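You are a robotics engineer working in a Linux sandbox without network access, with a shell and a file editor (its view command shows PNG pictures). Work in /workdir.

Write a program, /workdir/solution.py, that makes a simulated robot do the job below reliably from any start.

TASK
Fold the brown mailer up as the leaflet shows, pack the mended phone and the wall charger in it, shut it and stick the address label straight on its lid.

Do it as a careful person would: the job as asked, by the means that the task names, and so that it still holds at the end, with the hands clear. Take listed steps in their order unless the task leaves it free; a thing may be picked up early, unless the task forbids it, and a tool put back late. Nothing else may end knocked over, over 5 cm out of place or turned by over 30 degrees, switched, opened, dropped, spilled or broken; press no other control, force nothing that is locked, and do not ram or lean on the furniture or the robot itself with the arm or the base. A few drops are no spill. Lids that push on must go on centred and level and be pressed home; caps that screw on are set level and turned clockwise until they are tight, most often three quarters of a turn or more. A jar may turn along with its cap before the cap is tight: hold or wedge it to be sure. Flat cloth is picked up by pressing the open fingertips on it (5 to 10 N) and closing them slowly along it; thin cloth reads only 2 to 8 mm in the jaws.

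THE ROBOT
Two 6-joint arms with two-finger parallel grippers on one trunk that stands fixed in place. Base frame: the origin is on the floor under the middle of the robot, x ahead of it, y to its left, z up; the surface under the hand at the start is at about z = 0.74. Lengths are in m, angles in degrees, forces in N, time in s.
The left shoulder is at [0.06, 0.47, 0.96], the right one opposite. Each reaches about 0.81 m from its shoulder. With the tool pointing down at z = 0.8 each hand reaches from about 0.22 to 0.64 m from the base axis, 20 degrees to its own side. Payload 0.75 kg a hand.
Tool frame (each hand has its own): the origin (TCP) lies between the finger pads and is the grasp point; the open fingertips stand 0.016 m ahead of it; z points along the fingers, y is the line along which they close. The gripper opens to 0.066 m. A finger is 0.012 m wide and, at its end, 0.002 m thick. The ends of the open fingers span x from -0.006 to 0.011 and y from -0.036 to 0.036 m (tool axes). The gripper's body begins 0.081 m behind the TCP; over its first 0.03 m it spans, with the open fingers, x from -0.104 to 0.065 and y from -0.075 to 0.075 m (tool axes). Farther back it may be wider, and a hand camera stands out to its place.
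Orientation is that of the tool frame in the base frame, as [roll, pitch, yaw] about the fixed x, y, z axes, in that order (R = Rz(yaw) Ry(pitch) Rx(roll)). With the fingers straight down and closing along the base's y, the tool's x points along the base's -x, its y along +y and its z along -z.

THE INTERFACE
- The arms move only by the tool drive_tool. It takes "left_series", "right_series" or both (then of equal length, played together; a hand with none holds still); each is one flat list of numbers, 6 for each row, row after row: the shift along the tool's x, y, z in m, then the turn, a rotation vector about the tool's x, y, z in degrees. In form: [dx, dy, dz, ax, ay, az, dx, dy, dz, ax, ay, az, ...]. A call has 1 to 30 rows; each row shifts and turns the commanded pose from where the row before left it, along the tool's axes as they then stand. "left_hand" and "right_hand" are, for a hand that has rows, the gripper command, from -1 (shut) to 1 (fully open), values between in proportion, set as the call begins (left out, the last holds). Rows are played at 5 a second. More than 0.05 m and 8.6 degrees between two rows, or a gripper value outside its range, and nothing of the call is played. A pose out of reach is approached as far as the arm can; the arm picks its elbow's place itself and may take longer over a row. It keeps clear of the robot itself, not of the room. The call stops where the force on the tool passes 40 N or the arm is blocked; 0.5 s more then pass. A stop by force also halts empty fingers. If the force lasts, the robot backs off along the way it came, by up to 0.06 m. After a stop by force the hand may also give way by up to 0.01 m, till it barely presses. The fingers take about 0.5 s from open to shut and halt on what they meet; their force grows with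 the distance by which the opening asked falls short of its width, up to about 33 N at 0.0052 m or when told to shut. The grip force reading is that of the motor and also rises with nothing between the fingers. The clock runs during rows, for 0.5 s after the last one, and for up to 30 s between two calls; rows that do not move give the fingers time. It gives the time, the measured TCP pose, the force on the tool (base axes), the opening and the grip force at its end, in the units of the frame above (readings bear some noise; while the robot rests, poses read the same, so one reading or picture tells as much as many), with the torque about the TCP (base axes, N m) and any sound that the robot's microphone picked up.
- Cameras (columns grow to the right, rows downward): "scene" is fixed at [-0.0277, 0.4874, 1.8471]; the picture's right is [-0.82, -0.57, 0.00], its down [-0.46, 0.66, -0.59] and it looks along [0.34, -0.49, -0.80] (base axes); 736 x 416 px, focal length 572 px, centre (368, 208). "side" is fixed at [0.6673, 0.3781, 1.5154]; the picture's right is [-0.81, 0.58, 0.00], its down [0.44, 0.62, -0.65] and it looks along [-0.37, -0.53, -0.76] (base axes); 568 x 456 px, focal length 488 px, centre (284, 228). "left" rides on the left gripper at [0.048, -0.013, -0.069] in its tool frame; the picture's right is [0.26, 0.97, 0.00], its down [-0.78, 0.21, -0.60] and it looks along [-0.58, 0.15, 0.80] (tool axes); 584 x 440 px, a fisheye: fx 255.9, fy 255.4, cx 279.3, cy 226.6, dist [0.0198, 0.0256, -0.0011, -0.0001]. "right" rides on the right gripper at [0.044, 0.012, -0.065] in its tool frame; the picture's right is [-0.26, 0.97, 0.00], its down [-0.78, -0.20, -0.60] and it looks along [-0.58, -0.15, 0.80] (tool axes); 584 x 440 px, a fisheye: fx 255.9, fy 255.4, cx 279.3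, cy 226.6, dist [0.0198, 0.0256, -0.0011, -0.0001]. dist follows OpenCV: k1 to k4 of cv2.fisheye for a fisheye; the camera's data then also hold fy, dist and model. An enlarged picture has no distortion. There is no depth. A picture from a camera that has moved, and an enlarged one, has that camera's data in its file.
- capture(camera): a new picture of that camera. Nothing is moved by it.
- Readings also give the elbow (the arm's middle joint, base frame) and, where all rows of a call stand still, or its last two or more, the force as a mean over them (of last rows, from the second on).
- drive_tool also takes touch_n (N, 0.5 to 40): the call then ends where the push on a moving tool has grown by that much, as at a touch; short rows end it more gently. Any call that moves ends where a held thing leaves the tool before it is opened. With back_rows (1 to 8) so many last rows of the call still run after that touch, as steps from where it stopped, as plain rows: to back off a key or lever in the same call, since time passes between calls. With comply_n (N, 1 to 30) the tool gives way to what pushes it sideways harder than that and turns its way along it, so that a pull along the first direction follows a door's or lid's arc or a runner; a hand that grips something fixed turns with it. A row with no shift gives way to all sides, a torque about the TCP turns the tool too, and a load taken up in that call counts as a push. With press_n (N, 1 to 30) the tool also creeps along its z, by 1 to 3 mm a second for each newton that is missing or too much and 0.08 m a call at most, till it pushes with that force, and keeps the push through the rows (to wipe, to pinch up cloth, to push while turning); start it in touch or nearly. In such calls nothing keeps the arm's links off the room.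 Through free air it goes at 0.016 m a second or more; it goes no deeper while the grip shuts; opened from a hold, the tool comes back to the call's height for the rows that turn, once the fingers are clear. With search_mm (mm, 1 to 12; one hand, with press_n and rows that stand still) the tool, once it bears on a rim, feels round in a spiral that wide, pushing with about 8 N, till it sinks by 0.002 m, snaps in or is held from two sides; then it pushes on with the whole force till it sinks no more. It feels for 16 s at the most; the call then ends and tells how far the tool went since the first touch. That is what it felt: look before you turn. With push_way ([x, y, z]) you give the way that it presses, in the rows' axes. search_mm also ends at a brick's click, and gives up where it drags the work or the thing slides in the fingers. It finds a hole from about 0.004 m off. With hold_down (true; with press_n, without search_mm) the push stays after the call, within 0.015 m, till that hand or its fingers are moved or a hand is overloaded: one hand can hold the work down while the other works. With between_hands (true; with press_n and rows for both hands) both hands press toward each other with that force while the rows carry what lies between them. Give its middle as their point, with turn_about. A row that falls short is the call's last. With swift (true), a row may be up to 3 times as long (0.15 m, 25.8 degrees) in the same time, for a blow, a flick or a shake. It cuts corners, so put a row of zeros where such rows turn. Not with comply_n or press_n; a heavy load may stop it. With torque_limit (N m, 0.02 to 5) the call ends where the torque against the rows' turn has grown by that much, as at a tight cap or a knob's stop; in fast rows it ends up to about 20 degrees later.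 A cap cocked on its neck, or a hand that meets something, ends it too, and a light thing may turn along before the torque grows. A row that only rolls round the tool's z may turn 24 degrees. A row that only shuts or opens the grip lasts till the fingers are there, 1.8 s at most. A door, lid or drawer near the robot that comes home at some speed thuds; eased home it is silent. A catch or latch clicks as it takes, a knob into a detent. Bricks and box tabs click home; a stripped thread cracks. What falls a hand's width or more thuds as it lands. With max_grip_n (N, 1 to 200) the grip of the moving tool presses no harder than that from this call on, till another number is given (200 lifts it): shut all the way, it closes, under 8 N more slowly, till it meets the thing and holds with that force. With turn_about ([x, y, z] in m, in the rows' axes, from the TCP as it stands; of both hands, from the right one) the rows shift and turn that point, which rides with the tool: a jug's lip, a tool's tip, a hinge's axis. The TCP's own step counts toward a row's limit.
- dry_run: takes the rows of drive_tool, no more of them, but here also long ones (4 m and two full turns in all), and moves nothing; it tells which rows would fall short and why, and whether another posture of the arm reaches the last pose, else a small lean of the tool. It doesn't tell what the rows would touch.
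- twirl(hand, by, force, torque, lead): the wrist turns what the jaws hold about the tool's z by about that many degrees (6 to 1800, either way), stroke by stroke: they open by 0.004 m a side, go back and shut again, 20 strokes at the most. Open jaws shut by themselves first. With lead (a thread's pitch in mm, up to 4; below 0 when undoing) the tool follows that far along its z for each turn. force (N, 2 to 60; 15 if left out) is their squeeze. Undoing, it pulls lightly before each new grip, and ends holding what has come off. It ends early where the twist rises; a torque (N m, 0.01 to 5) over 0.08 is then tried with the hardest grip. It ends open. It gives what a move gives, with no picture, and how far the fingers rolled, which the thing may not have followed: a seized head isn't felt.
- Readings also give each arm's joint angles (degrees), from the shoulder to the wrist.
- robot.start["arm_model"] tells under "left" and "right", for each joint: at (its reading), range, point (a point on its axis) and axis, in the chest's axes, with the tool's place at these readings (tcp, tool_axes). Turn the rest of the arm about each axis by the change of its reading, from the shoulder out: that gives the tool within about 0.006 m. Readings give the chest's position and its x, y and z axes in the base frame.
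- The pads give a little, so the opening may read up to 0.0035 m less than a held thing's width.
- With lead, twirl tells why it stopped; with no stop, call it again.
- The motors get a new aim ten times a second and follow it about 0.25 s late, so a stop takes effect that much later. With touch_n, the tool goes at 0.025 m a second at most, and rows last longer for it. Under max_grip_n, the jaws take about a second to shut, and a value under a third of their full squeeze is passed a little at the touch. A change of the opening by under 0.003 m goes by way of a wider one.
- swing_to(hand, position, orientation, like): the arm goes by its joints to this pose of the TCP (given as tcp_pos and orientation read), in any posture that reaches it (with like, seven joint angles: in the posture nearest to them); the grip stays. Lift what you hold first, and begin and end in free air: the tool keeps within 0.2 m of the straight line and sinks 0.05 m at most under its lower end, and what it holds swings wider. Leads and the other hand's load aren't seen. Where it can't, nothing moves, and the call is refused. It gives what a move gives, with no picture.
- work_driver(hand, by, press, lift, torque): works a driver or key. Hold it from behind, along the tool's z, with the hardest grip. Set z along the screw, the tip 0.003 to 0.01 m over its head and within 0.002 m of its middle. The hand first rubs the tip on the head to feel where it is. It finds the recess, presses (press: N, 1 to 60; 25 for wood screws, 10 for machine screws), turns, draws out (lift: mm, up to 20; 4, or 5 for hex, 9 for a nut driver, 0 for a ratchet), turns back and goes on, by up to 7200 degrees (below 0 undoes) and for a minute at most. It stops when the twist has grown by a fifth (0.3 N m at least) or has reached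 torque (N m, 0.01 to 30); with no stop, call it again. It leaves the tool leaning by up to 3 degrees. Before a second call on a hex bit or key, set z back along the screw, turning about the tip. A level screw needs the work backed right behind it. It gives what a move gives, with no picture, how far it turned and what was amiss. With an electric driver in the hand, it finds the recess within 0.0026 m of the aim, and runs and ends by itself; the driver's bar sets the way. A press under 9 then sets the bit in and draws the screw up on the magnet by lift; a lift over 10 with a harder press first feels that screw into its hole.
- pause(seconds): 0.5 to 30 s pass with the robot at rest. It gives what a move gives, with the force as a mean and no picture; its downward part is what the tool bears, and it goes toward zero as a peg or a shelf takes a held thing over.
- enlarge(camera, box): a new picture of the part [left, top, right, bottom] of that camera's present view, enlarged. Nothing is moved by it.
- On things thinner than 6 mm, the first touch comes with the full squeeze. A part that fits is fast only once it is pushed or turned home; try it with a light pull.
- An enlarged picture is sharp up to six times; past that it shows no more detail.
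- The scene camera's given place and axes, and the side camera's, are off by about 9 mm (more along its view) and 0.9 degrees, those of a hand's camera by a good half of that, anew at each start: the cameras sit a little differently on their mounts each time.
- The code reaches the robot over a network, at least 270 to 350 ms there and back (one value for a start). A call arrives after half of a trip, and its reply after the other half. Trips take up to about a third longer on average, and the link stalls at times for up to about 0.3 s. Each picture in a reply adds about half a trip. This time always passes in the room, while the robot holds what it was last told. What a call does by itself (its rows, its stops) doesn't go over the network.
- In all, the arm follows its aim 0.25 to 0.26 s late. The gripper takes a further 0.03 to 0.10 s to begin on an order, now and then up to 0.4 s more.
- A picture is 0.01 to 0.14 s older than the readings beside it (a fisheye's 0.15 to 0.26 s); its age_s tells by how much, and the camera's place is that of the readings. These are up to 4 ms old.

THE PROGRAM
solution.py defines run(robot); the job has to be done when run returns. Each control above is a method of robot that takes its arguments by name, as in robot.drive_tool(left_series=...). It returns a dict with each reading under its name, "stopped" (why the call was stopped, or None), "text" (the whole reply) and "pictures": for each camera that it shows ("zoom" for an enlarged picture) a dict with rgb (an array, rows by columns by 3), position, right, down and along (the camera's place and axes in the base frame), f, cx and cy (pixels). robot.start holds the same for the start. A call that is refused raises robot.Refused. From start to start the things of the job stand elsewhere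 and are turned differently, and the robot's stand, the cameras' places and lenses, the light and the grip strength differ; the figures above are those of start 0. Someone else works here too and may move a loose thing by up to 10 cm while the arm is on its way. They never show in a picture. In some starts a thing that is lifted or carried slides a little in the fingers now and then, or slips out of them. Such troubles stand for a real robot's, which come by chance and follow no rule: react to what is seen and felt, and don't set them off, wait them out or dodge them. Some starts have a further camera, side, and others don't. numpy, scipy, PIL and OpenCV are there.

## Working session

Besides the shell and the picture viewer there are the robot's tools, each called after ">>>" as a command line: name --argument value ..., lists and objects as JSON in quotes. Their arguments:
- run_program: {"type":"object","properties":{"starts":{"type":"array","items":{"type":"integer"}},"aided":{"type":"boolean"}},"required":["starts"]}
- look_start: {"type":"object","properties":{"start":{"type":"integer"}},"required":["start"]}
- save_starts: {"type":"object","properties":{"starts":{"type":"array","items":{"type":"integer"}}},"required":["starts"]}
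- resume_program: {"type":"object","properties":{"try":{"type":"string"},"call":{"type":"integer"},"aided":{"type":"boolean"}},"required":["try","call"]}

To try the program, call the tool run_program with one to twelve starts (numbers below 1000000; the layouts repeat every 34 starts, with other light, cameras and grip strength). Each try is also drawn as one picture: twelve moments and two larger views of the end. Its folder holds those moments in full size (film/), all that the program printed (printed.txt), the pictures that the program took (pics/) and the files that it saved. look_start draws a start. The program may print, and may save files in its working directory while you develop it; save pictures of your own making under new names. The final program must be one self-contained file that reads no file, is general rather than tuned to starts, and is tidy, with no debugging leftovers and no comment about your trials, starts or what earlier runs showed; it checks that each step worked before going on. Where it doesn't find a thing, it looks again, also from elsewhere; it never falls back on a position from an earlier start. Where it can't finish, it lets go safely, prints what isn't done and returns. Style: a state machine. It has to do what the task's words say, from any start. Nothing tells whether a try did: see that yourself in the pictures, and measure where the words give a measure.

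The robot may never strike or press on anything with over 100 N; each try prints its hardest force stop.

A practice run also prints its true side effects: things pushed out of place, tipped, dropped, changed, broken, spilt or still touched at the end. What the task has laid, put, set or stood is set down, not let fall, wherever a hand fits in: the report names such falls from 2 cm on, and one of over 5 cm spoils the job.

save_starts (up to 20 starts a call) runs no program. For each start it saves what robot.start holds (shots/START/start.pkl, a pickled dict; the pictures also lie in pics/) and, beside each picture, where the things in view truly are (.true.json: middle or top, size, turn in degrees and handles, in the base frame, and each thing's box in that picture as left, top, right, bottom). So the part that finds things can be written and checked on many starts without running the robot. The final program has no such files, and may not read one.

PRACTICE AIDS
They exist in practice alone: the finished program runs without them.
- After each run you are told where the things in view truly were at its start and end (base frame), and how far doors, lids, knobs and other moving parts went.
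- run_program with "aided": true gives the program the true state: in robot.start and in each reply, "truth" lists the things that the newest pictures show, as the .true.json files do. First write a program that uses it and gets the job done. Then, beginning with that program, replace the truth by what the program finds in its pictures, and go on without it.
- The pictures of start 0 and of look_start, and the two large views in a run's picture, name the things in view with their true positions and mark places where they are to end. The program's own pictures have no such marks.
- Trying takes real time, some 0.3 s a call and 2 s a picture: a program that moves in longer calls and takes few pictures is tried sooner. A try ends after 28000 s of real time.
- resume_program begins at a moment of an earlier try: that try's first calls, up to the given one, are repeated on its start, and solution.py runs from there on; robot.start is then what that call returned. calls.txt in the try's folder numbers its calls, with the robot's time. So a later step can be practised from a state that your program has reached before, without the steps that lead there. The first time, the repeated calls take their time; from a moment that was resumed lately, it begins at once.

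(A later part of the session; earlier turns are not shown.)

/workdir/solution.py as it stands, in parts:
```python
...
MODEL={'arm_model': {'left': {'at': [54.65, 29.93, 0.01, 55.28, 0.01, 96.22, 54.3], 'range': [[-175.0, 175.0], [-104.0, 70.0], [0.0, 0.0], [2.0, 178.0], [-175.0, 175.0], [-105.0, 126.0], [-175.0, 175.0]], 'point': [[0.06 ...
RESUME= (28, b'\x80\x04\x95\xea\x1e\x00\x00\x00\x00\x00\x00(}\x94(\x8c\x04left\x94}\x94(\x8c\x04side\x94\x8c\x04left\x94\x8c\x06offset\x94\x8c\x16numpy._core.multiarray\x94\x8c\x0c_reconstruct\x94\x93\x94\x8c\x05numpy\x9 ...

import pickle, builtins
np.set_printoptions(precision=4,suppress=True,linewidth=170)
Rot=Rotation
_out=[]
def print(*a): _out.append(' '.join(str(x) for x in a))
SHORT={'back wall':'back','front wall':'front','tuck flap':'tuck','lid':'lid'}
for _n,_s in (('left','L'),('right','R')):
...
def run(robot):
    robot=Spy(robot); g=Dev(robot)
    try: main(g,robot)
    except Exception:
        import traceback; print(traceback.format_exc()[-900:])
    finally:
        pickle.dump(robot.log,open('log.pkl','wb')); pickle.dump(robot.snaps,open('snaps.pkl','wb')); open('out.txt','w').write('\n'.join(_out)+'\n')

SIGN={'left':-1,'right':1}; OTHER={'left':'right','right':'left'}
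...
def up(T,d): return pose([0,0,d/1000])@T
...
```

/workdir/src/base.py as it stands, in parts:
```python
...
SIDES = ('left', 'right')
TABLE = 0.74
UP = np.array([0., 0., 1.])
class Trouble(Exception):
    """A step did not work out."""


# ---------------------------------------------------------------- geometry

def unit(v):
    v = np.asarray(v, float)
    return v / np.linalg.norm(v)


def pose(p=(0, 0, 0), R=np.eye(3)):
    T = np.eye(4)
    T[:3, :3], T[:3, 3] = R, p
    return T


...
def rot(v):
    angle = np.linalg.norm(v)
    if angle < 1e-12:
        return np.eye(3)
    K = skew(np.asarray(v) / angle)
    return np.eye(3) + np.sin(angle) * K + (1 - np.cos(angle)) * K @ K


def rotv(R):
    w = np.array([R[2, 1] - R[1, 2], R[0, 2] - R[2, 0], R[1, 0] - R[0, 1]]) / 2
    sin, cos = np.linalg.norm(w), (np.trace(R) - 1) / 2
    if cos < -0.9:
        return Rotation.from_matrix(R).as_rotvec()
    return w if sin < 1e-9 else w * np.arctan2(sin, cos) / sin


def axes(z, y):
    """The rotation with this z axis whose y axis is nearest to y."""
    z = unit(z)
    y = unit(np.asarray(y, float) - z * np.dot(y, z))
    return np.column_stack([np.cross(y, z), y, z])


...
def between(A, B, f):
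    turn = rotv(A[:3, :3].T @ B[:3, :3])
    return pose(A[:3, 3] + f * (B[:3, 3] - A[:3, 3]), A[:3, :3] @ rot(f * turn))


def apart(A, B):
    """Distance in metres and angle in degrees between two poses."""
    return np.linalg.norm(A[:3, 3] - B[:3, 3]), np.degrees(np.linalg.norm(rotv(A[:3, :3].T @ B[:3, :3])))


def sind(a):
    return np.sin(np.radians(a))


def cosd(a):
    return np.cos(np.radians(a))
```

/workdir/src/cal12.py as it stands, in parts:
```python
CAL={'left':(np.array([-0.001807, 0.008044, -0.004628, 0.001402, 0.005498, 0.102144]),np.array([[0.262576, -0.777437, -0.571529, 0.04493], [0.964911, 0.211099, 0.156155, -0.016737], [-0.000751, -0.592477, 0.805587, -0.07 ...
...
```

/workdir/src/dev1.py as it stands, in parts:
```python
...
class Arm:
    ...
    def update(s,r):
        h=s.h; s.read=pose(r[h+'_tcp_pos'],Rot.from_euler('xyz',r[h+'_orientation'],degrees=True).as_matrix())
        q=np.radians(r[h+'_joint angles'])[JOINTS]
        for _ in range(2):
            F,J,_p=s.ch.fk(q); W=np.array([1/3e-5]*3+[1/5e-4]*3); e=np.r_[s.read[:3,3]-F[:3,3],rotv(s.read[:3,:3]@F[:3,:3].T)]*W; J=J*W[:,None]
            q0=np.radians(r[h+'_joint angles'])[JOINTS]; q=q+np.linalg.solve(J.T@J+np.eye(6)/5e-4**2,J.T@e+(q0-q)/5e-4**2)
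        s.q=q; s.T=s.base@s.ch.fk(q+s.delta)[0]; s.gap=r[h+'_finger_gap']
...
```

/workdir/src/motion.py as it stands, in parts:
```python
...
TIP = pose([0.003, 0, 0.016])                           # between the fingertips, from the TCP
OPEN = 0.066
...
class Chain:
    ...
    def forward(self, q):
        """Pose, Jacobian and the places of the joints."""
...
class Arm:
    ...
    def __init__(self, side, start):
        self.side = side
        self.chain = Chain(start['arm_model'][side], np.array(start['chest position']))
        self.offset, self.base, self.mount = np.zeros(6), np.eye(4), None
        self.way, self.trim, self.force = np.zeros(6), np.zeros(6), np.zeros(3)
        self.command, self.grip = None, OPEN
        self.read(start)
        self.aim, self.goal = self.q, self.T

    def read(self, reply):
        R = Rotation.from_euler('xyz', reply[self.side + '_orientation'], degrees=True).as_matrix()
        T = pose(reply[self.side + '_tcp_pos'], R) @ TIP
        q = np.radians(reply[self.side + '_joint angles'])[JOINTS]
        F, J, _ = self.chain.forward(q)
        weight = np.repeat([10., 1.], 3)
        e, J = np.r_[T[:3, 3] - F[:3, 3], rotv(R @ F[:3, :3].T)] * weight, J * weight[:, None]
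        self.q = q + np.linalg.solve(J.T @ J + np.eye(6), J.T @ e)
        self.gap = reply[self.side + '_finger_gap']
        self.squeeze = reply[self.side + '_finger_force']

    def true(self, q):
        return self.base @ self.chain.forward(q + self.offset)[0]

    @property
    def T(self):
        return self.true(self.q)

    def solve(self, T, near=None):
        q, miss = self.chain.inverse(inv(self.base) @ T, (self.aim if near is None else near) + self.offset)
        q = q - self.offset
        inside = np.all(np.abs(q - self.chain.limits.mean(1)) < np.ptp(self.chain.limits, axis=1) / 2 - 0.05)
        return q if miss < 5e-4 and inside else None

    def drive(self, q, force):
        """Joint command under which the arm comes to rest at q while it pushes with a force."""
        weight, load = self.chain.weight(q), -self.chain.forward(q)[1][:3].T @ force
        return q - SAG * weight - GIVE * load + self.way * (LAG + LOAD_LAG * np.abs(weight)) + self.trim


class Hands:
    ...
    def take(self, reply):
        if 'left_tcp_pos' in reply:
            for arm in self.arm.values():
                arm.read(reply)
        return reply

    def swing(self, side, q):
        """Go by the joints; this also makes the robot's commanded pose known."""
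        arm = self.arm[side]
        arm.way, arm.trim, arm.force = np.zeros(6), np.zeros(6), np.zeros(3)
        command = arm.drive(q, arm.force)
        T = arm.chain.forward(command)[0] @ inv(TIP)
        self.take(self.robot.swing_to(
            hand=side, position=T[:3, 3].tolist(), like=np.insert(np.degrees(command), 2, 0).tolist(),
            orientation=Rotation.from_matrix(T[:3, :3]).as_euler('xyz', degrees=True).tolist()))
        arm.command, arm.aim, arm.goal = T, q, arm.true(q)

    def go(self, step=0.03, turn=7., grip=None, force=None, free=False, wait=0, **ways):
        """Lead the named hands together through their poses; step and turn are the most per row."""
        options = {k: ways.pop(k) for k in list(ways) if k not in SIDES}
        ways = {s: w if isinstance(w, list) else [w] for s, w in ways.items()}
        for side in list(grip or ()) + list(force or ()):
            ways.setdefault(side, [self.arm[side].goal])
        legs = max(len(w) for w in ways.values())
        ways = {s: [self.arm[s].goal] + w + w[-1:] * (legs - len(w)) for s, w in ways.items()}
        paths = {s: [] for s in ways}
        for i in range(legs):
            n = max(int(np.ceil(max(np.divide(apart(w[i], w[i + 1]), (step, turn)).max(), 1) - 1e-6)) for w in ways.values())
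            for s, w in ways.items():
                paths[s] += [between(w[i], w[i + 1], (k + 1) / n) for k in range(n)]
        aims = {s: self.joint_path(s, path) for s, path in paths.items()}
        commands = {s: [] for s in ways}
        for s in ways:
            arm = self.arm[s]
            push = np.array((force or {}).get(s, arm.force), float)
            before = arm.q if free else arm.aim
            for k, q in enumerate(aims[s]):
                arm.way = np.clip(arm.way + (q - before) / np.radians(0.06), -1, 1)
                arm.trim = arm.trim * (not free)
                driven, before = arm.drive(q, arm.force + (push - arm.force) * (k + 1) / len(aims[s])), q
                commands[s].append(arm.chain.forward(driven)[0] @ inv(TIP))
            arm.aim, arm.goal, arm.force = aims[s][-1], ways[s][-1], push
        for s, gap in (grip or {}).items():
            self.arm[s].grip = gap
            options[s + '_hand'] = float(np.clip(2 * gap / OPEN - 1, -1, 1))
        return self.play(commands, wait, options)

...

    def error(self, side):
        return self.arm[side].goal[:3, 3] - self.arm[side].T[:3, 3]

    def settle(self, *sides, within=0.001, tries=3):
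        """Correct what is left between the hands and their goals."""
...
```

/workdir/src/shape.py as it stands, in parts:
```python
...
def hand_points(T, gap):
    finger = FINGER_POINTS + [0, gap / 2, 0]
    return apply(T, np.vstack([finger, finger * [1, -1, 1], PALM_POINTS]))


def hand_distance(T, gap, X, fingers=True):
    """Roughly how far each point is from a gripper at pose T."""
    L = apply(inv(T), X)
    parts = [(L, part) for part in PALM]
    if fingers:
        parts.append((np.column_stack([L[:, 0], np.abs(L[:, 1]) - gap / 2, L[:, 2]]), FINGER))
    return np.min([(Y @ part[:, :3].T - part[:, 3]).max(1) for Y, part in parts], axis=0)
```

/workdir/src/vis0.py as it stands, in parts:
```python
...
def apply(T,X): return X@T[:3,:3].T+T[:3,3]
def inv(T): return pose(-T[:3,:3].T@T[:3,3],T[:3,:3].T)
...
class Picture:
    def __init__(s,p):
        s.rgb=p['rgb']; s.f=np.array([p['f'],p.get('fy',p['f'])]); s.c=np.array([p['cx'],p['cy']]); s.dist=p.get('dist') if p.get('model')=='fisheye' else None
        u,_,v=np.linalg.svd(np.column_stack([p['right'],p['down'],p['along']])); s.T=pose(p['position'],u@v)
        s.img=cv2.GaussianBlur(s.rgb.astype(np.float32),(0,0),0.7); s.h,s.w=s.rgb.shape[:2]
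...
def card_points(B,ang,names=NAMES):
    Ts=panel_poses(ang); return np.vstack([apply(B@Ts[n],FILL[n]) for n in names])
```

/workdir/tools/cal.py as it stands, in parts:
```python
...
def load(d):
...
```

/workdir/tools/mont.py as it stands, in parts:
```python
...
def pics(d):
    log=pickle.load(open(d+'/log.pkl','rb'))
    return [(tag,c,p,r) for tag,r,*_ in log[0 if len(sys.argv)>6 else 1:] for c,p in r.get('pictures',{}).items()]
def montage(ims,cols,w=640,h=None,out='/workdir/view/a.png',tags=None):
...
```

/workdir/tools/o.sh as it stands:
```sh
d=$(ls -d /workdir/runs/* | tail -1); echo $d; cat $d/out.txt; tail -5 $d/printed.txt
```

View /workdir/view/a.png

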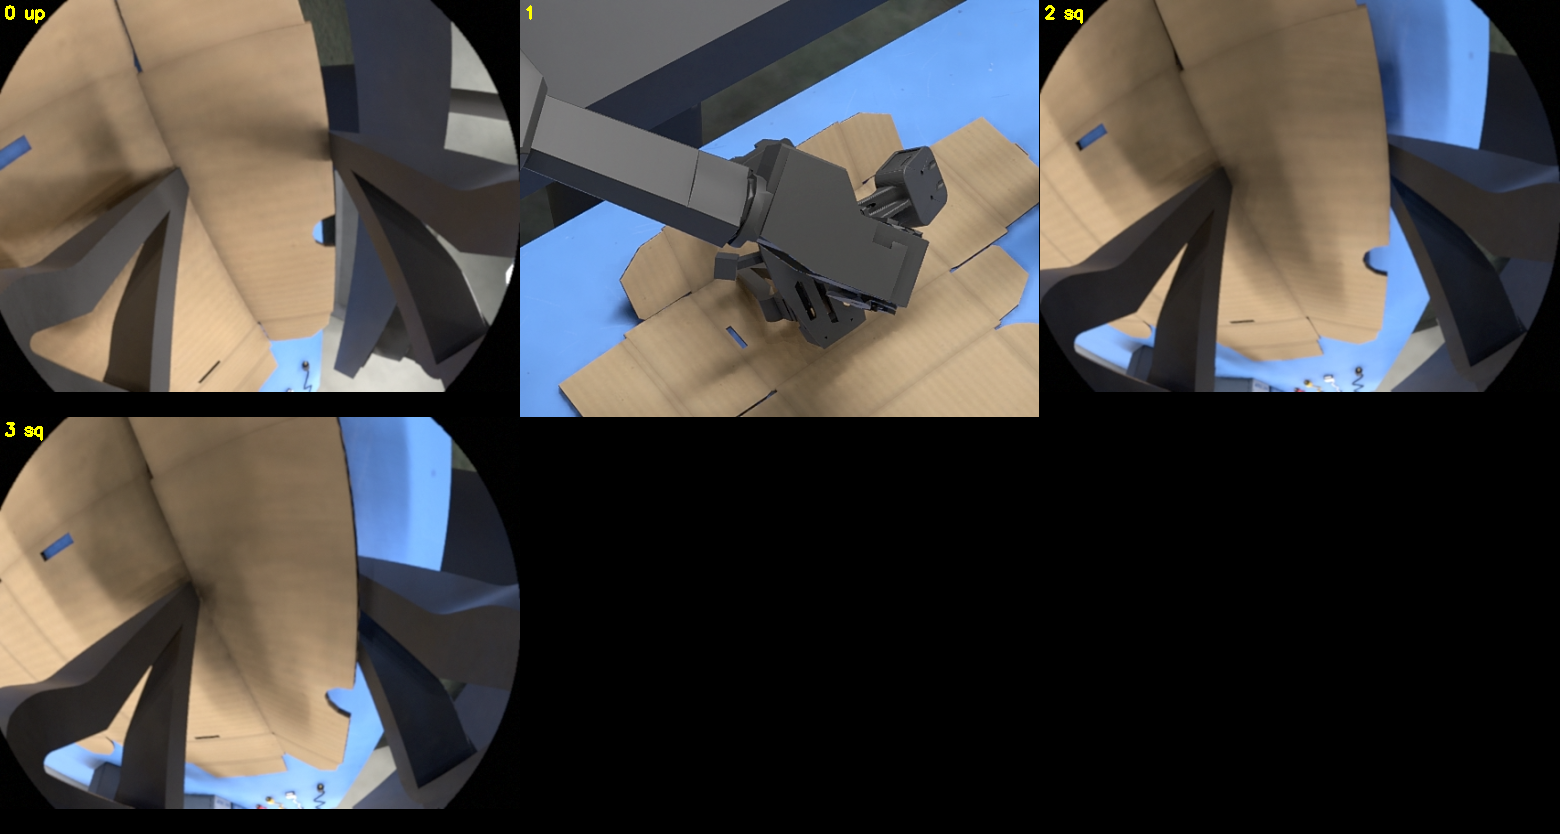

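```bash
cd /workdir
python3 - <<'P'
s=open('src/motion.py').read()
a=s.index("    def go(self"); b=s.index("    def error(self")
s=s[:a]+'''    def go(self, step=0.03, turn=7., grip=None, force=None, **options):
        """Lead the named hands together through their poses; step and turn are the most per row."""
        ways = {s: options.pop(s) for s in SIDES if s in options}
        ways = {s: w if isinstance(w, list) else [w] for s, w in ways.items()}
        for side in list(grip or ()) + list(force or ()):
            ways.setdefault(side, [self.arm[side].goal])
        legs = max(len(w) for w in ways.values())
        ways = {s: [self.arm[s].goal] + w + w[-1:] * (legs - len(w)) for s, w in ways.items()}
        paths = {s: [] for s in ways}
        for i in range(legs):
            n = max(np.divide(apart(w[i], w[i + 1]), (step, turn)).max() for w in ways.values())
            n = max(1, int(np.ceil(n - 1e-6)))
            for s, w in ways.items():
                paths[s] += [between(w[i], w[i + 1], (k + 1) / n) for k in range(n)]
        return self.lead({s: self.arm[s].along(path) for s, path in paths.items()}, grip, force, **options)

    def lead(self, aims, grip=None, force=None, free=False, wait=0, sliding=False, **options):
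        """Lead the hands through joint angles; a new force to push with comes on by degrees."""
        commands = {s: [] for s in aims}
        for s, path in aims.items():
            arm = self.arm[s]
            push = np.array((force or {}).get(s, arm.force), float)
            before = arm.q if free else arm.aim
            arm.trim = arm.trim * (not free)
            for k, q in enumerate(path):
                arm.way = np.clip(arm.way + (q - before) / np.radians(0.06), -1, 1)
                driven, before = arm.drive(q, arm.force + (push - arm.force) * (k + 1) / len(path)), q
                commands[s].append(arm.chain.forward(driven)[0] @ inv(TIP))
            arm.aim, arm.force = path[-1], push
        for s, gap in (grip or {}).items():
            self.arm[s].grip = gap
            options[s + '_hand'] = float(np.clip(2 * gap / OPEN - 1, -1, 1))
            options.setdefault('max_grip_n', 200)
        for _ in range(4):
            try:
                return self.play(commands, wait, options)
            except Slipped:
                if not sliding:
                    raise
                commands = {s: c[-1:] for s, c in commands.items()}
                for s in aims:
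                    self.arm[s].aim = aims[s][-1]

    def play(self, commands, wait, options):
        rows = {s: [] for s in commands}
        for targets in zip(*commands.values()):
            starts = [self.arm[s].command for s in commands]
            n = int(max(np.divide(apart(A, B), (0.0495, 8.5)).max() for A, B in zip(starts, targets))) + 1
            for s, A, B in zip(commands, starts, targets):
                for k in range(n):
                    D = inv(between(A, B, k / n)) @ between(A, B, (k + 1) / n)
                    rows[s] += D[:3, 3].tolist() + np.degrees(rotv(D[:3, :3])).tolist()
                self.arm[s].command = B
        rows = {s: r + [0.] * 6 * wait for s, r in rows.items()}
        for i in range(0, max(map(len, rows.values())), 180):
            reply = self.take(self.robot.drive_tool(**{s + '_series': r[i:i + 180] for s, r in rows.items()}, **options))
            short = [f'{k}: {v}' for k, v in reply.items() if 'out of reach' in k]
            if reply['stopped'] or short:
                for s in rows:
                    self.arm[s].command, self.arm[s].aim = self.arm[s].measured, self.arm[s].q
                    if short:
                        self.swing(s, self.arm[s].q)
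                why = reply['stopped'] or short[0]
                raise (Slipped if 'left the tool' in why else Trouble)(why)
        return reply

'''+s[b:]
s=s.replace("        self.aim, self.goal = self.q, self.T\n","        self.aim = self.q\n")
s=s.replace("        T = pose(reply[self.side + '_tcp_pos'], R) @ TIP\n","        self.measured = pose(reply[self.side + '_tcp_pos'], R)\n        T = self.measured @ TIP\n")
s=s.replace('''    def solve(self, T, near=None):''','''    @property
    def goal(self):
        return self.true(self.aim)

    def solve(self, T, near=None):''')
s=s.replace('''    def drive(self, q, force):''','''    def posture(self, T):
        """Joints for a pose, with the wrist bent the usual way; None if there are none."""
        for roll, spin in ((0, 0), (0, -120), (0, 120), (60, -60), (-60, 60), (60, -150)):
            q = self.solve(T, np.radians([45, 15, 110, roll, 50, spin]))
            if q is not None and q[4] > 0.15:
                return q

    def along(self, path):
        aims = [self.aim]
        for T in path:
            aims.append(self.solve(T, aims[-1]))
            if aims[-1] is None:
                raise Trouble(f'the {self.side} hand cannot reach {np.round(T[:3, 3], 3)}')
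        return aims[1:]

    def drive(self, q, force):''')
s=s.replace("        arm.command, arm.aim, arm.goal = T, q, arm.true(q)\n","        arm.command, arm.aim = T, q\n")
open('src/motion.py','w').write(s)
s=open('src/base.py').read()
s=s.replace('''    """A step did not work out."""
''','''    """A step did not work out."""


class Slipped(Trouble):
    """What a hand held has left it."""
''').replace("TABLE = 0.74","OTHER = {'left': 'right', 'right': 'left'}\nSIGN = {'left': -1, 'right': 1}\nTABLE = 0.74")
s=s.replace("def sind(a):","def raised(T, mm):\n    return pose([0, 0, mm / 1000]) @ T\n\n\ndef backed(T, mm):\n    return T @ pose([0, 0, -mm / 1000])\n\n\ndef sind(a):")
open('src/base.py','w').write(s)
P
cat > src/bench.py <<'P'

# ---------------------------------------------------------------- moving about the bench

def placed(box, side, tip, lean=(0, 0), spin=-90, finger=None, gap=66, low=False):
    """A hand pose in the mailer's frame (mm), written for the right hand and mirrored for the left.

    lean: to where the hand leans from its tip, along u and v; spin: on which side its camera is;
    finger: the tip is that of the finger on this side; low: the tip's lowest corner counts."""
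    mirror = np.array([SIGN[side], 1, 1])
    z = -unit([*np.tan(np.radians(lean)), 1]) * mirror
    R = axes(z, np.cross(-UP, np.array([cosd(spin), sind(spin), 0]) * mirror))
    p = np.array(tip, float) * mirror / 1000
    if finger is not None:
        p -= R[:, 1] * np.sign(R[:, 1] @ (np.array([*finger, 0]) * mirror)) * gap / 2000
    if low:
        p[2] += 0.005 * abs(R[2, 0]) + 0.002 * abs(R[2, 1])
    return box @ pose(p, R)


class Bench(Hands):
    """Both hands, with what is known of the mailer and of the things round it."""

    def __init__(self, robot):
        super().__init__(robot)
        self.box, self.folds = None, dict.fromkeys(HINGES, 0.)
        self.things = np.zeros((0, 3))

    def at(self, side, *args, **kwargs):
        return placed(self.box, side, *args, **kwargs)

    def room(self, T, gap, X):
        """The least distance of a hand from the points X, from the table and from the robot's stand."""
        P = hand_points(T, gap)
        stand = np.maximum(P[:, 0] - 0.17, P[:, 2] - 0.83).min()
        near = X[np.abs(X - apply(T, [0, 0, -0.1])).max(1) < 0.2]
        return min(P[:, 2].min() - TABLE, stand, hand_distance(T, gap, near).min(initial=1))

    def round_about(self, side):
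        other = self.arm[OTHER[side]]
        card = [] if self.box is None else [card_points(self.box, self.folds)]
        return np.vstack([self.things, hand_points(other.T, other.gap)] + card)

    def parking(self, side, T=None):
        T = self.arm[side].goal if T is None else T
        return pose([0.29, -0.24 * SIGN[side], TABLE + 0.17], axes([0.1, 0.25 * SIGN[side], -1], T[:3, 1]))

    def travel(self, side, T, gap=None):
        """Take a hand to a pose by a way that is clear, and set its opening."""
        arm = self.arm[side]
        gap = arm.grip if gap is None else gap
        A, goal, X = arm.goal, arm.posture(T), self.round_about(side)
        if goal is None:
            raise Trouble(f'the {side} hand cannot reach {np.round(T[:3, 3], 3)}')
        width = max(gap, arm.gap)
        ends = [self.room(A, width, X), self.room(T, width, X)]
        over = lambda P, h: raised(P, max(0, h - (P[2, 3] - TABLE) * 1000))
        ways = [[]] + [[over(A, h), over(T, h)] for h in (60, 110, 160)]
        for h in (0, 110, 160):
            for back in (0, 50):
                ways.append([over(backed(A, back), h), self.parking(side, A), self.parking(side, T), over(backed(T, back), h)])
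        best, most = None, -0.004
        for way in ways:
            stops = [arm.aim] + [arm.posture(P) for P in way] + [goal]
            if any(q is None for q in stops):
                continue
            path = []
            for a, b in zip(stops, stops[1:]):
                n = max(np.abs(b - a).max() / 0.13, apart(arm.true(a), arm.true(b))[0] / 0.03)
                path += list(np.linspace(a, b, int(np.ceil(n)) + 1)[1:])
            spare = 1
            for P in map(arm.true, path):
                need = min(0.02, *(e + 0.15 * apart(P, E)[0] for e, E in zip(ends, (A, T))))
                spare = min(spare, self.room(P, width, X) - need)
            if spare > most:
                best, most = path or [goal], spare
            if most > -0.001:
                break
        if best is None:
            raise Trouble(f'the {side} hand finds no clear way to {np.round(T[:3, 3], 3)}')
        self.lead({side: best}, {side: gap}, {side: np.zeros(3)}, free=True, wait=1)

    def park(self, side):
        self.travel(side, self.parking(side, pose(R=axes(-UP, [0, 1, 0]))))

    def press(self, force, **spots):
        """Set shut fingers on these spots and bear down."""
        for side, T in spots.items():
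            self.travel(side, raised(T, 16), 0)
        self.go(**{s: [raised(T, h) for h in (6, 2, -1.5)] for s, T in spots.items()}, step=0.005)
        self.go(force={s: -force * UP for s in spots}, wait=1)

    def ease(self, *sides):
        """Stop pushing, so that the hands stay where they are."""
        for s in sides:
            self.arm[s].trim = np.zeros(6)
        self.lead({s: [self.arm[s].q] for s in sides}, force={s: np.zeros(3) for s in sides})

    def lift_off(self, *sides, by=25):
        self.ease(*sides)
        self.go(**{s: [raised(self.arm[s].goal, h) for h in (5, by)] for s in sides}, step=0.012)
P
cat > src/fold.py <<'P'

# ---------------------------------------------------------------- the job

class Job(Bench):

    def drag(self, target, spots=((115, 20), (115, 20))):
        weight = 6
        self.press(weight, **{s: self.at(s, [*p, 2.6], (20, -10), low=True) for s, p in zip(SIDES, spots)})
        D = target @ inv(self.box)
        now = {s: self.arm[s].goal for s in SIDES}
        to = {s: pose(apply(D, T[:3, 3]), T[:3, :3]) for s, T in now.items()}
        self.go(force={s: weight * (0.25 * unit(to[s][:3, 3] - now[s][:3, 3]) - UP) for s in SIDES})
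        self.go(**to, step=0.012)
        self.box = target
        self.settle(*SIDES, within=0.005, tries=2)
        self.lift_off(*SIDES)

    def place(self):
        self.look()
        self.drag(pose([.335, -.03, TABLE], rot([0, 0, -np.pi / 2])))
        for s in SIDES:
            self.park(s)
        return 'raise_front'

    def raise_front(self):
        """Pinch the front wall between its crease and its edge, and lever it up."""
        self.look()
        s = self.main = 'right'
        arm = self.arm[s]
        at = lambda z, lean, v=-51.5, gap=66: self.at(s, [28, v, z], (0, lean), 0, (0, 1), gap)
        self.travel(s, at(16, -3.5, -48), OPEN)
        self.go(**{s: at(7, -3.5, -48)}, step=0.004)
        self.settle(s, within=0.0015)
        self.go(**{s: at(1.5, -3.5, -48)}, step=0.003)
        self.go(force={s: -17 * UP}, wait=1)
        self.st('down', s)  #dev
        for squeeze in (12, 6, 6):
            self.go(grip={s: 0.043}, max_grip_n=squeeze, wait=7)
            self.st('squeezed', s)  #dev
            gap = arm.gap * 1000
            if gap < 47:
                break
            self.go(**{s: [at(1.5, a, gap=gap) for a in range(0, 25, 4)]}, turn=4)
            self.go(**{s: [at(1.5, a, gap=gap) for a in range(28, 54, 5)]}, turn=5, force={s: -12 * UP})
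            self.st('turned', s)  #dev
            self.go(**{s: at(1.5, 53)}, grip={s: OPEN}, force={s: -10 * UP}, wait=1)
            self.go(**{s: [at(1.5, a) for a in range(45, -1, -5)]}, turn=6)
        for gap in (36, 24, 12, 3):
            self.go(**{s: at(1.5, 0, -50.2, gap)}, grip={s: gap / 1000}, sliding=True)
            self.st('close', s)  #dev
        self.go(grip={s: 0}, force={s: -2 * UP}, wait=2)
        self.folds['front'] = 90
        self.st('pinched', s)  #dev
        return 'crease_back'

    def crease_back(self):
        """With the back wall held flat, tip the floor up by the front wall."""
        s, o = self.main, OTHER[self.main]
        grasp = inv(self.box) @ self.arm[s].T
        self.press(12, **{o: self.at(o, [40, 85, 2.6], (25, -3), low=True)})
        self.st('held')  #dev
        at = lambda a: self.box @ pose([0, 0.103 * (1 - cosd(a)), 0.103 * sind(a)]) @ grasp
        self.go(**{s: [at(a) for a in range(4, 65, 6)]}, force={s: np.zeros(3)}, step=0.012)
        self.st('tipped')  #dev
        self.shot('side', [0, 0, 50], 250)  #dev
        self.go(**{s: [at(a) for a in range(54, -1, -6)]}, step=0.015)
        self.lift_off(o, by=45)
        self.st('lowered')  #dev
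        self.go(grip={s: 0.05}, wait=2)
        self.go(**{s: raised(self.arm[s].goal, 75)})
        self.folds.update(front=50, back=32)
        for s in SIDES:
            self.park(s)
        return 'stand_walls'

    def hold_side(self, side):
        self.press(12, **{side: self.at(side, [142, 12, 2.6], (28, -5), low=True)})

    def stand_walls(self):
        self.look()
        s, o = OTHER[self.main], self.main
        self.hold_side(o)
        path = [self.at(s, [30, v, z], (15, -8)) for v, z in ((-112, 28), (-60, 34), (-40, 36), (-25, 30), (-14, 20))]
        self.travel(s, path[0], 0)
        for T in path[1:]:  #dev
            self.go(**{s: T}, step=0.012)  #dev
            self.st('front', s)  #dev
        self.go(**{s: [self.at(s, [30, -45, 50], (15, -8)), self.at(s, [30, -70, 80], (15, -8))]}, step=0.015)
        self.look()
        self.st('front off')  #dev
        at = lambda a: self.at(s, [55, 51.5 + 178 * cosd(a), 178 * sind(a)], (62, 0), 180)
        a0 = self.folds['back'] - 11
        self.travel(s, backed(at(a0), 40))
        self.go(**{s: at(a0)}, step=0.015)
        for a in (60, 90, 120, 140, 150, 155):  #dev
            self.go(**{s: [at(x) for x in np.linspace(a0, a, 5)]}, step=0.025)  #dev
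            a0 = a  #dev
            self.st('back', s)  #dev
        self.shot('side', [0, 0, 50], 250)  #dev
        self.go(**{s: [at(x) for x in np.linspace(a, 75, 8)]})
        self.go(**{s: backed(at(75), 80)})
        self.lift_off(o)
        self.look()
        self.st('done')  #dev
        self.shot('side', [0, 0, 50], 250)  #dev
        return 'fold_ears'
P
cat > src/dev3.py <<'P'

import pickle
np.set_printoptions(precision=4,suppress=True,linewidth=170)
_out=[]
def print(*a): _out.append(' '.join(str(x) for x in a))
SHORT={'back wall':'back','front wall':'front','tuck flap':'tuck','lid':'lid'}
for _n,_s in (('left','L'),('right','R')):
    SHORT.update({_n+' '+a:b+_s for a,b in (('outer wall','outer'),('wall top','top'),('inner wall','inner'),('front ear','fear'),('back ear','bear'),('lid wing','wing'))})
class Spy:
    def __init__(s,robot):
        s.r=robot; s.start=robot.start; s.Refused=robot.Refused; s.log=[('',robot.start)]; s.truth={}; s.tag=''; s.note(robot.start); s.n=0; s.snaps={}
        if 'arm_model' not in s.start: s.start={**s.start,**RESUME[2]}
    def note(s,r):
        for t in r.get('truth') or []: s.truth[t['name'].replace('brown mailer ','')]=t
        s.seen={t['name'].replace('brown mailer ','') for t in r.get('truth') or []}
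        if 't' in r: s.t=r['t']
        for k in r:
            if 'sound' in k or 'heard' in k: print('  SOUND',r[k])
        if r.get('stopped'): print('  STOP',r['stopped'][:110])
    def __getattr__(s,n):
        def f(**k):
            r=getattr(s.r,n)(**k); s.log.append((s.tag,r,n,k)); s.note(r); s.n+=1; return r
        return f
    def ang(s): return {SHORT[k]:v['now'] for k,v in s.truth.items() if k in SHORT}
    def box(s):
        A=[];Bp=[]
        for n,t in s.truth.items():
            if n not in s.seen: continue
            sg=-1 if 'left' in n else 1; n=n.replace('left ','').replace('right ','')
            c={'outer wall':(88.3,0),'back wall':(0,51.5),'front wall':(0,-51.5)}.get(n)
            if c: A.append((sg*c[0]/1000,c[1]/1000)); Bp.append(t['pivot'][:2])
            if n=='brown mailer': A.append((0,0)); Bp.append(t['centre'][:2])
        m=s.truth['brown mailer']
        if len(A)<3: return pose([*m['centre'][:2],.74],rot([0,0,np.radians(m['yaw'])]))
        A=np.array(A)@[1,1j];Bp=np.array(Bp)@[1,1j]; a=np.angle(np.sum((Bp-Bp.mean())*np.conj(A-A.mean()))); t=Bp.mean()-A.mean()*np.exp(1j*a)
        return pose([t.real,t.imag,.74],rot([0,0,a]))
class Dev(Job):
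    def __init__(s,robot):
        Job.__init__(s,robot); s.cams={c:{**v,'rgb':np.zeros(v['rgb'].shape[:2]+(0,))} for c,v in robot.start.get('pictures',{}).items() if c in ('scene','side')}
        s.state='place'
        if RESUME:
            arms,d,robot.truth=pickle.loads(RESUME[1]); robot.n=RESUME[0]; robot.note(robot.start); s.__dict__.update(d)
            for h,a in s.arm.items(): a.__dict__.update(arms[h])
            return
        for h,a in s.arm.items():
            a.offset,X,a.base=CAL[h]; a.mount=inv(TIP)@X; s.swing(h,a.posture(s.parking(h,pose(R=axes(-UP,[0,1,0])))))
    def snap(s): s.robot.snaps[s.robot.n]=pickle.dumps(({h:{k:v for k,v in a.__dict__.items() if k!='chain'} for h,a in s.arm.items()},{k:v for k,v in s.__dict__.items() if k not in ('arm','robot')},s.robot.truth))
    def look(s):
        r=s.robot; r.tag='look'
        for c in s.cams: s.take(r.capture(camera=c))
        s.box=r.box(); s.folds.update(r.ang())
    def st(s,tag='',*hs):
        o=''
        for h in hs or SIDES:
            a=s.arm[h]; g=apply(inv(s.box)@a.goal,[0,0,0])*1000; p=apply(inv(s.box)@a.T,[0,0,0])*1000
            o+=f" {h[0]} {p[0]:.0f},{p[1]:.0f},{p[2]:.1f} e({p[0]-g[0]:.0f},{p[1]-g[1]:.0f},{p[2]-g[2]:.1f}) g{a.gap*1000:.1f}/{a.squeeze:.0f}"
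        r=s.robot; s.snap(); D=inv(s.box)@r.box(); tilt=r.truth['brown mailer']['tilt']; now=r.ang(); last=s.__dict__.setdefault('shown',{})
        print(f"#{r.n} {tag}{o} box({D[0,3]*1000:.0f},{D[1,3]*1000:.0f},{np.degrees(np.arctan2(D[1,0],D[0,0])):.0f}{',t%d'%tilt if tilt else ''})",' '.join(f"{k}={v:.0f}" for k,v in now.items() if abs(v-last.get(k,0))>1.5))
        last.update({k:v for k,v in now.items() if abs(v-last.get(k,0))>1.5})
    def shot(s,c,p=None,w=250,tag=''):
        s.robot.tag='S'+tag
        if c=='side' and c not in s.cams: c='scene'
        if p is None: return s.take(s.robot.capture(camera=c))
        cam=s.cams[c]; p=apply(s.box,np.array(p)/1000); d=p-cam['position']; z=d@cam['along']; q=np.array([cam['cx']+cam['f']*(d@cam['right'])/z, cam['cy']+cam['f']*(d@cam['down'])/z]); H,W=cam['rgb'].shape[:2]
        w=min(w/1000*cam['f']/z,W/2-1); h=w*H/W; x=np.clip(q[0],w,W-w); y=np.clip(q[1],h,H-h)
        return s.take(s.robot.enlarge(camera=c,box=[int(x-w),int(y-h),int(x+w),int(y+h)]))
def run(robot):
    robot=Spy(robot); job=Dev(robot)
    try:
        if START: job.state=START
        while job.state not in (STOP,None):
            job.snap(); print(f'== #{robot.n} {job.state}'); job.state=getattr(job,job.state)()
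        job.snap(); print(f'== #{robot.n} {job.state}',{k:round(v) for k,v in robot.ang().items() if abs(v)>1})
    except Exception:
        import traceback; print(traceback.format_exc()[-700:])
    finally:
        pickle.dump(robot.log,open('log.pkl','wb')); pickle.dump(robot.snaps,open('snaps.pkl','wb')); open('out.txt','w').write('\n'.join(_out)+'\n')
P
cat > mk.sh <<'Q'
# sh mk.sh STOP [RUN CALL [START]]
cd /workdir
python3 - "$1" "$2" "$3" "$4" <<'P' > /tmp/resume.py
import sys,glob,pickle
print('STOP=%r; START=%r'%(sys.argv[1],sys.argv[4]))
if sys.argv[2]:
    d=glob.glob('runs/'+sys.argv[2]+'*')[0]; n=int(sys.argv[3]); k=int(d.split('start')[1])
    st=pickle.load(open(d+'/log.pkl','rb'))[0][1]
    if 'arm_model' not in st: st=pickle.load(open(f'shots/{k}/start.pkl','rb'))
    print('RESUME=',(n,pickle.load(open(d+'/snaps.pkl','rb'))[n],{k:v for k,v in st.items() if k in ('arm_model','chest position')}))
else: print('RESUME=None')
P
cat src/base.py src/motion.py src/shape.py src/vis0.py src/bench.py src/fold.py src/cal12.py /tmp/resume.py src/dev3.py > solution.py; python3 -m py_compile solution.py
Q
sed -i 's/for c,p in r.get(.pictures.,{}).items()\]/for c,p in r.get("pictures",{}).items() if tag!="look" or len(sys.argv)>6]/' tools/mont.py
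sh mk.sh fold_ears
```

```text
(no output)
```

>>> run_program --starts '[12]' --aided true

```text
start 12: the program ran to its end; ended at 32 s after 19 calls; force stops 0; side effects: none; picture: runs/026_start12/film.png
truly, at the start (base frame, m): brown mailer middle [0.332, -0.066, 0.741], turned -85.0 degrees; mended phone middle [0.288, -0.341, 0.748], turned -37.0 degrees; brown mailer inside top [0.336, -0.066, 0.743], turned -85.0 degrees; wall charger middle [0.555, -0.262, 0.749], turned -54.0 degrees; address label middle [0.515, 0.187, 0.815], turned -56.0 degrees; brown mailer left outer wall middle [0.321, 0.051, 0.741], turned to -0.0 degrees (shut 90.0, open 0.0); brown mailer left wall top middle [0.318, 0.084, 0.741], turned to -0.0 degrees (shut 90.0, open 0.0); brown mailer left back ear middle [0.401, 0.048, 0.741], turned to 0.0 degrees (shut 90.0, open 0.0); brown mailer left inner wall middle [0.315, 0.116, 0.741], turned to -0.0 degrees (shut 90.0, open 0.0); brown mailer left front ear middle [0.243, 0.034, 0.741], turned to -0.0 degrees (shut 90.0, open 0.0); brown mailer left lid wing middle [0.483, 0.046, 0.741], turned to 0.0 degrees (shut 90.0, open 0.0); brown mailer back wall middle [0.412, -0.059, 0.741], turned to -0.0 degrees (shut 90.0, open 0.0); brown mailer front wall middle [0.251, -0.073, 0.741], turned to 0.0 degrees (shut 90.0, open 0.0); brown mailer right inner wall middle [0.348, -0.248, 0.741], turned to -0.0 degrees (shut 90.0, open 0.0); brown mailer right wall top middle [0.345, -0.217, 0.741], turned to -0.0 degrees (shut 90.0, open 0.0); brown mailer right outer wall middle [0.342, -0.184, 0.741], turned to -0.0 degrees (shut 90.0, open 0.0)
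truly, at the end (base frame, m): brown mailer middle [0.333, -0.035, 0.742], turned -90.0 degrees; mended phone middle [0.288, -0.341, 0.748], turned -37.0 degrees; brown mailer inside top [0.337, -0.035, 0.743], turned -90.0 degrees; wall charger middle [0.555, -0.262, 0.749], turned -54.0 degrees; address label middle [0.515, 0.187, 0.815], turned -56.0 degrees; brown mailer front wall middle [0.253, -0.035, 0.742], turned to 0.1 degrees (shut 90.0, open 0.0); brown mailer right front ear middle [0.254, -0.143, 0.742], turned to 0.0 degrees (shut 90.0, open 0.0); brown mailer right outer wall middle [0.334, -0.153, 0.741], turned to -0.0 degrees (shut 90.0, open 0.0); brown mailer left front ear middle [0.253, 0.072, 0.742], turned to 0.0 degrees (shut 90.0, open 0.0); brown mailer right wall top middle [0.334, -0.186, 0.742], turned to 0.3 degrees (shut 90.0, open 0.0); brown mailer left outer wall middle [0.333, 0.083, 0.741], turned to -0.0 degrees (shut 90.0, open 0.0); brown mailer back wall middle [0.414, -0.035, 0.741], turned to -0.0 degrees (shut 90.0, open 0.0); brown mailer right inner wall middle [0.334, -0.218, 0.742], turned to -0.0 degrees (shut 90.0, open 0.0); brown mailer right back ear middle [0.413, -0.142, 0.742], turned to 0.1 degrees (shut 90.0, open 0.0); brown mailer left wall top middle [0.333, 0.116, 0.742], turned to 0.1 degrees (shut 90.0, open 0.0); black plug middle [0.261, 0.322, 0.746], turned 180.0 degrees
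truly, parts that move: brown mailer left outer wall turns from 90 (shut) to 0 (open) degrees: -0 at the start, -0 to -0 on the way, -0 at the end; brown mailer left wall top turns from 90 (shut) to 0 (open) degrees: -0 at the start, -0 to 0.1 on the way, 0.1 at the end; brown mailer left back ear turns from 90 (shut) to 0 (open) degrees: 0 at the start, 0 to 0.1 on the way, 0.1 at the end; brown mailer left inner wall turns from 90 (shut) to 0 (open) degrees: -0 at the start, -0 to -0 on the way, 0 at the end; brown mailer left front ear turns from 90 (shut) to 0 (open) degrees: -0 at the start, -0 to -0 on the way, 0 at the end; brown mailer left lid wing turns from 90 (shut) to 0 (open) degrees: 0 at the start, 0 to 0 on the way, 0 at the end; brown mailer back wall turns from 90 (shut) to 0 (open) degrees: -0 at the start, -0 to -0 on the way, -0 at the end; brown mailer front wall turns from 90 (shut) to 0 (open) degrees: 0 at the start, 0 to 0.1 on the way, 0.1 at the end
```

```bash
cd /workdir; sh tools/o.sh
```

```text
/workdir/runs/026_start12
== #2 place
== #14 raise_front
004)
    ~~~~~~~^^^^^^^^^^^^^^^^^^^^^^^^^^^^^^^^^^^^^
  File "solution.py", line 256, in go
    return self.lead({s: self.arm[s].along(path) for s, path in paths.items()}, grip, force, **options)
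           ~~~~~~~~~^^^^^^^^^^^^^^^^^^^^^^^^^^^^^^^^^^^^^^^^^^^^^^^^^^^^^^^^^^^^^^^^^^^^^^^^^^^^^^^^^^^
  File "solution.py", line 277, in lead
    return self.play(commands, wait, options)
           ~~~~~~~~~^^^^^^^^^^^^^^^^^^^^^^^^^
  File "solution.py", line 305, in play
    raise (Slipped if 'left the tool' in why else Trouble)(why)
<run_path>.Trouble: right hand out of reach, approached as far as the arm can: row 2 (row 2: the arm would meet the robot's body; short by 0.004 m and 0.0 degrees)
```

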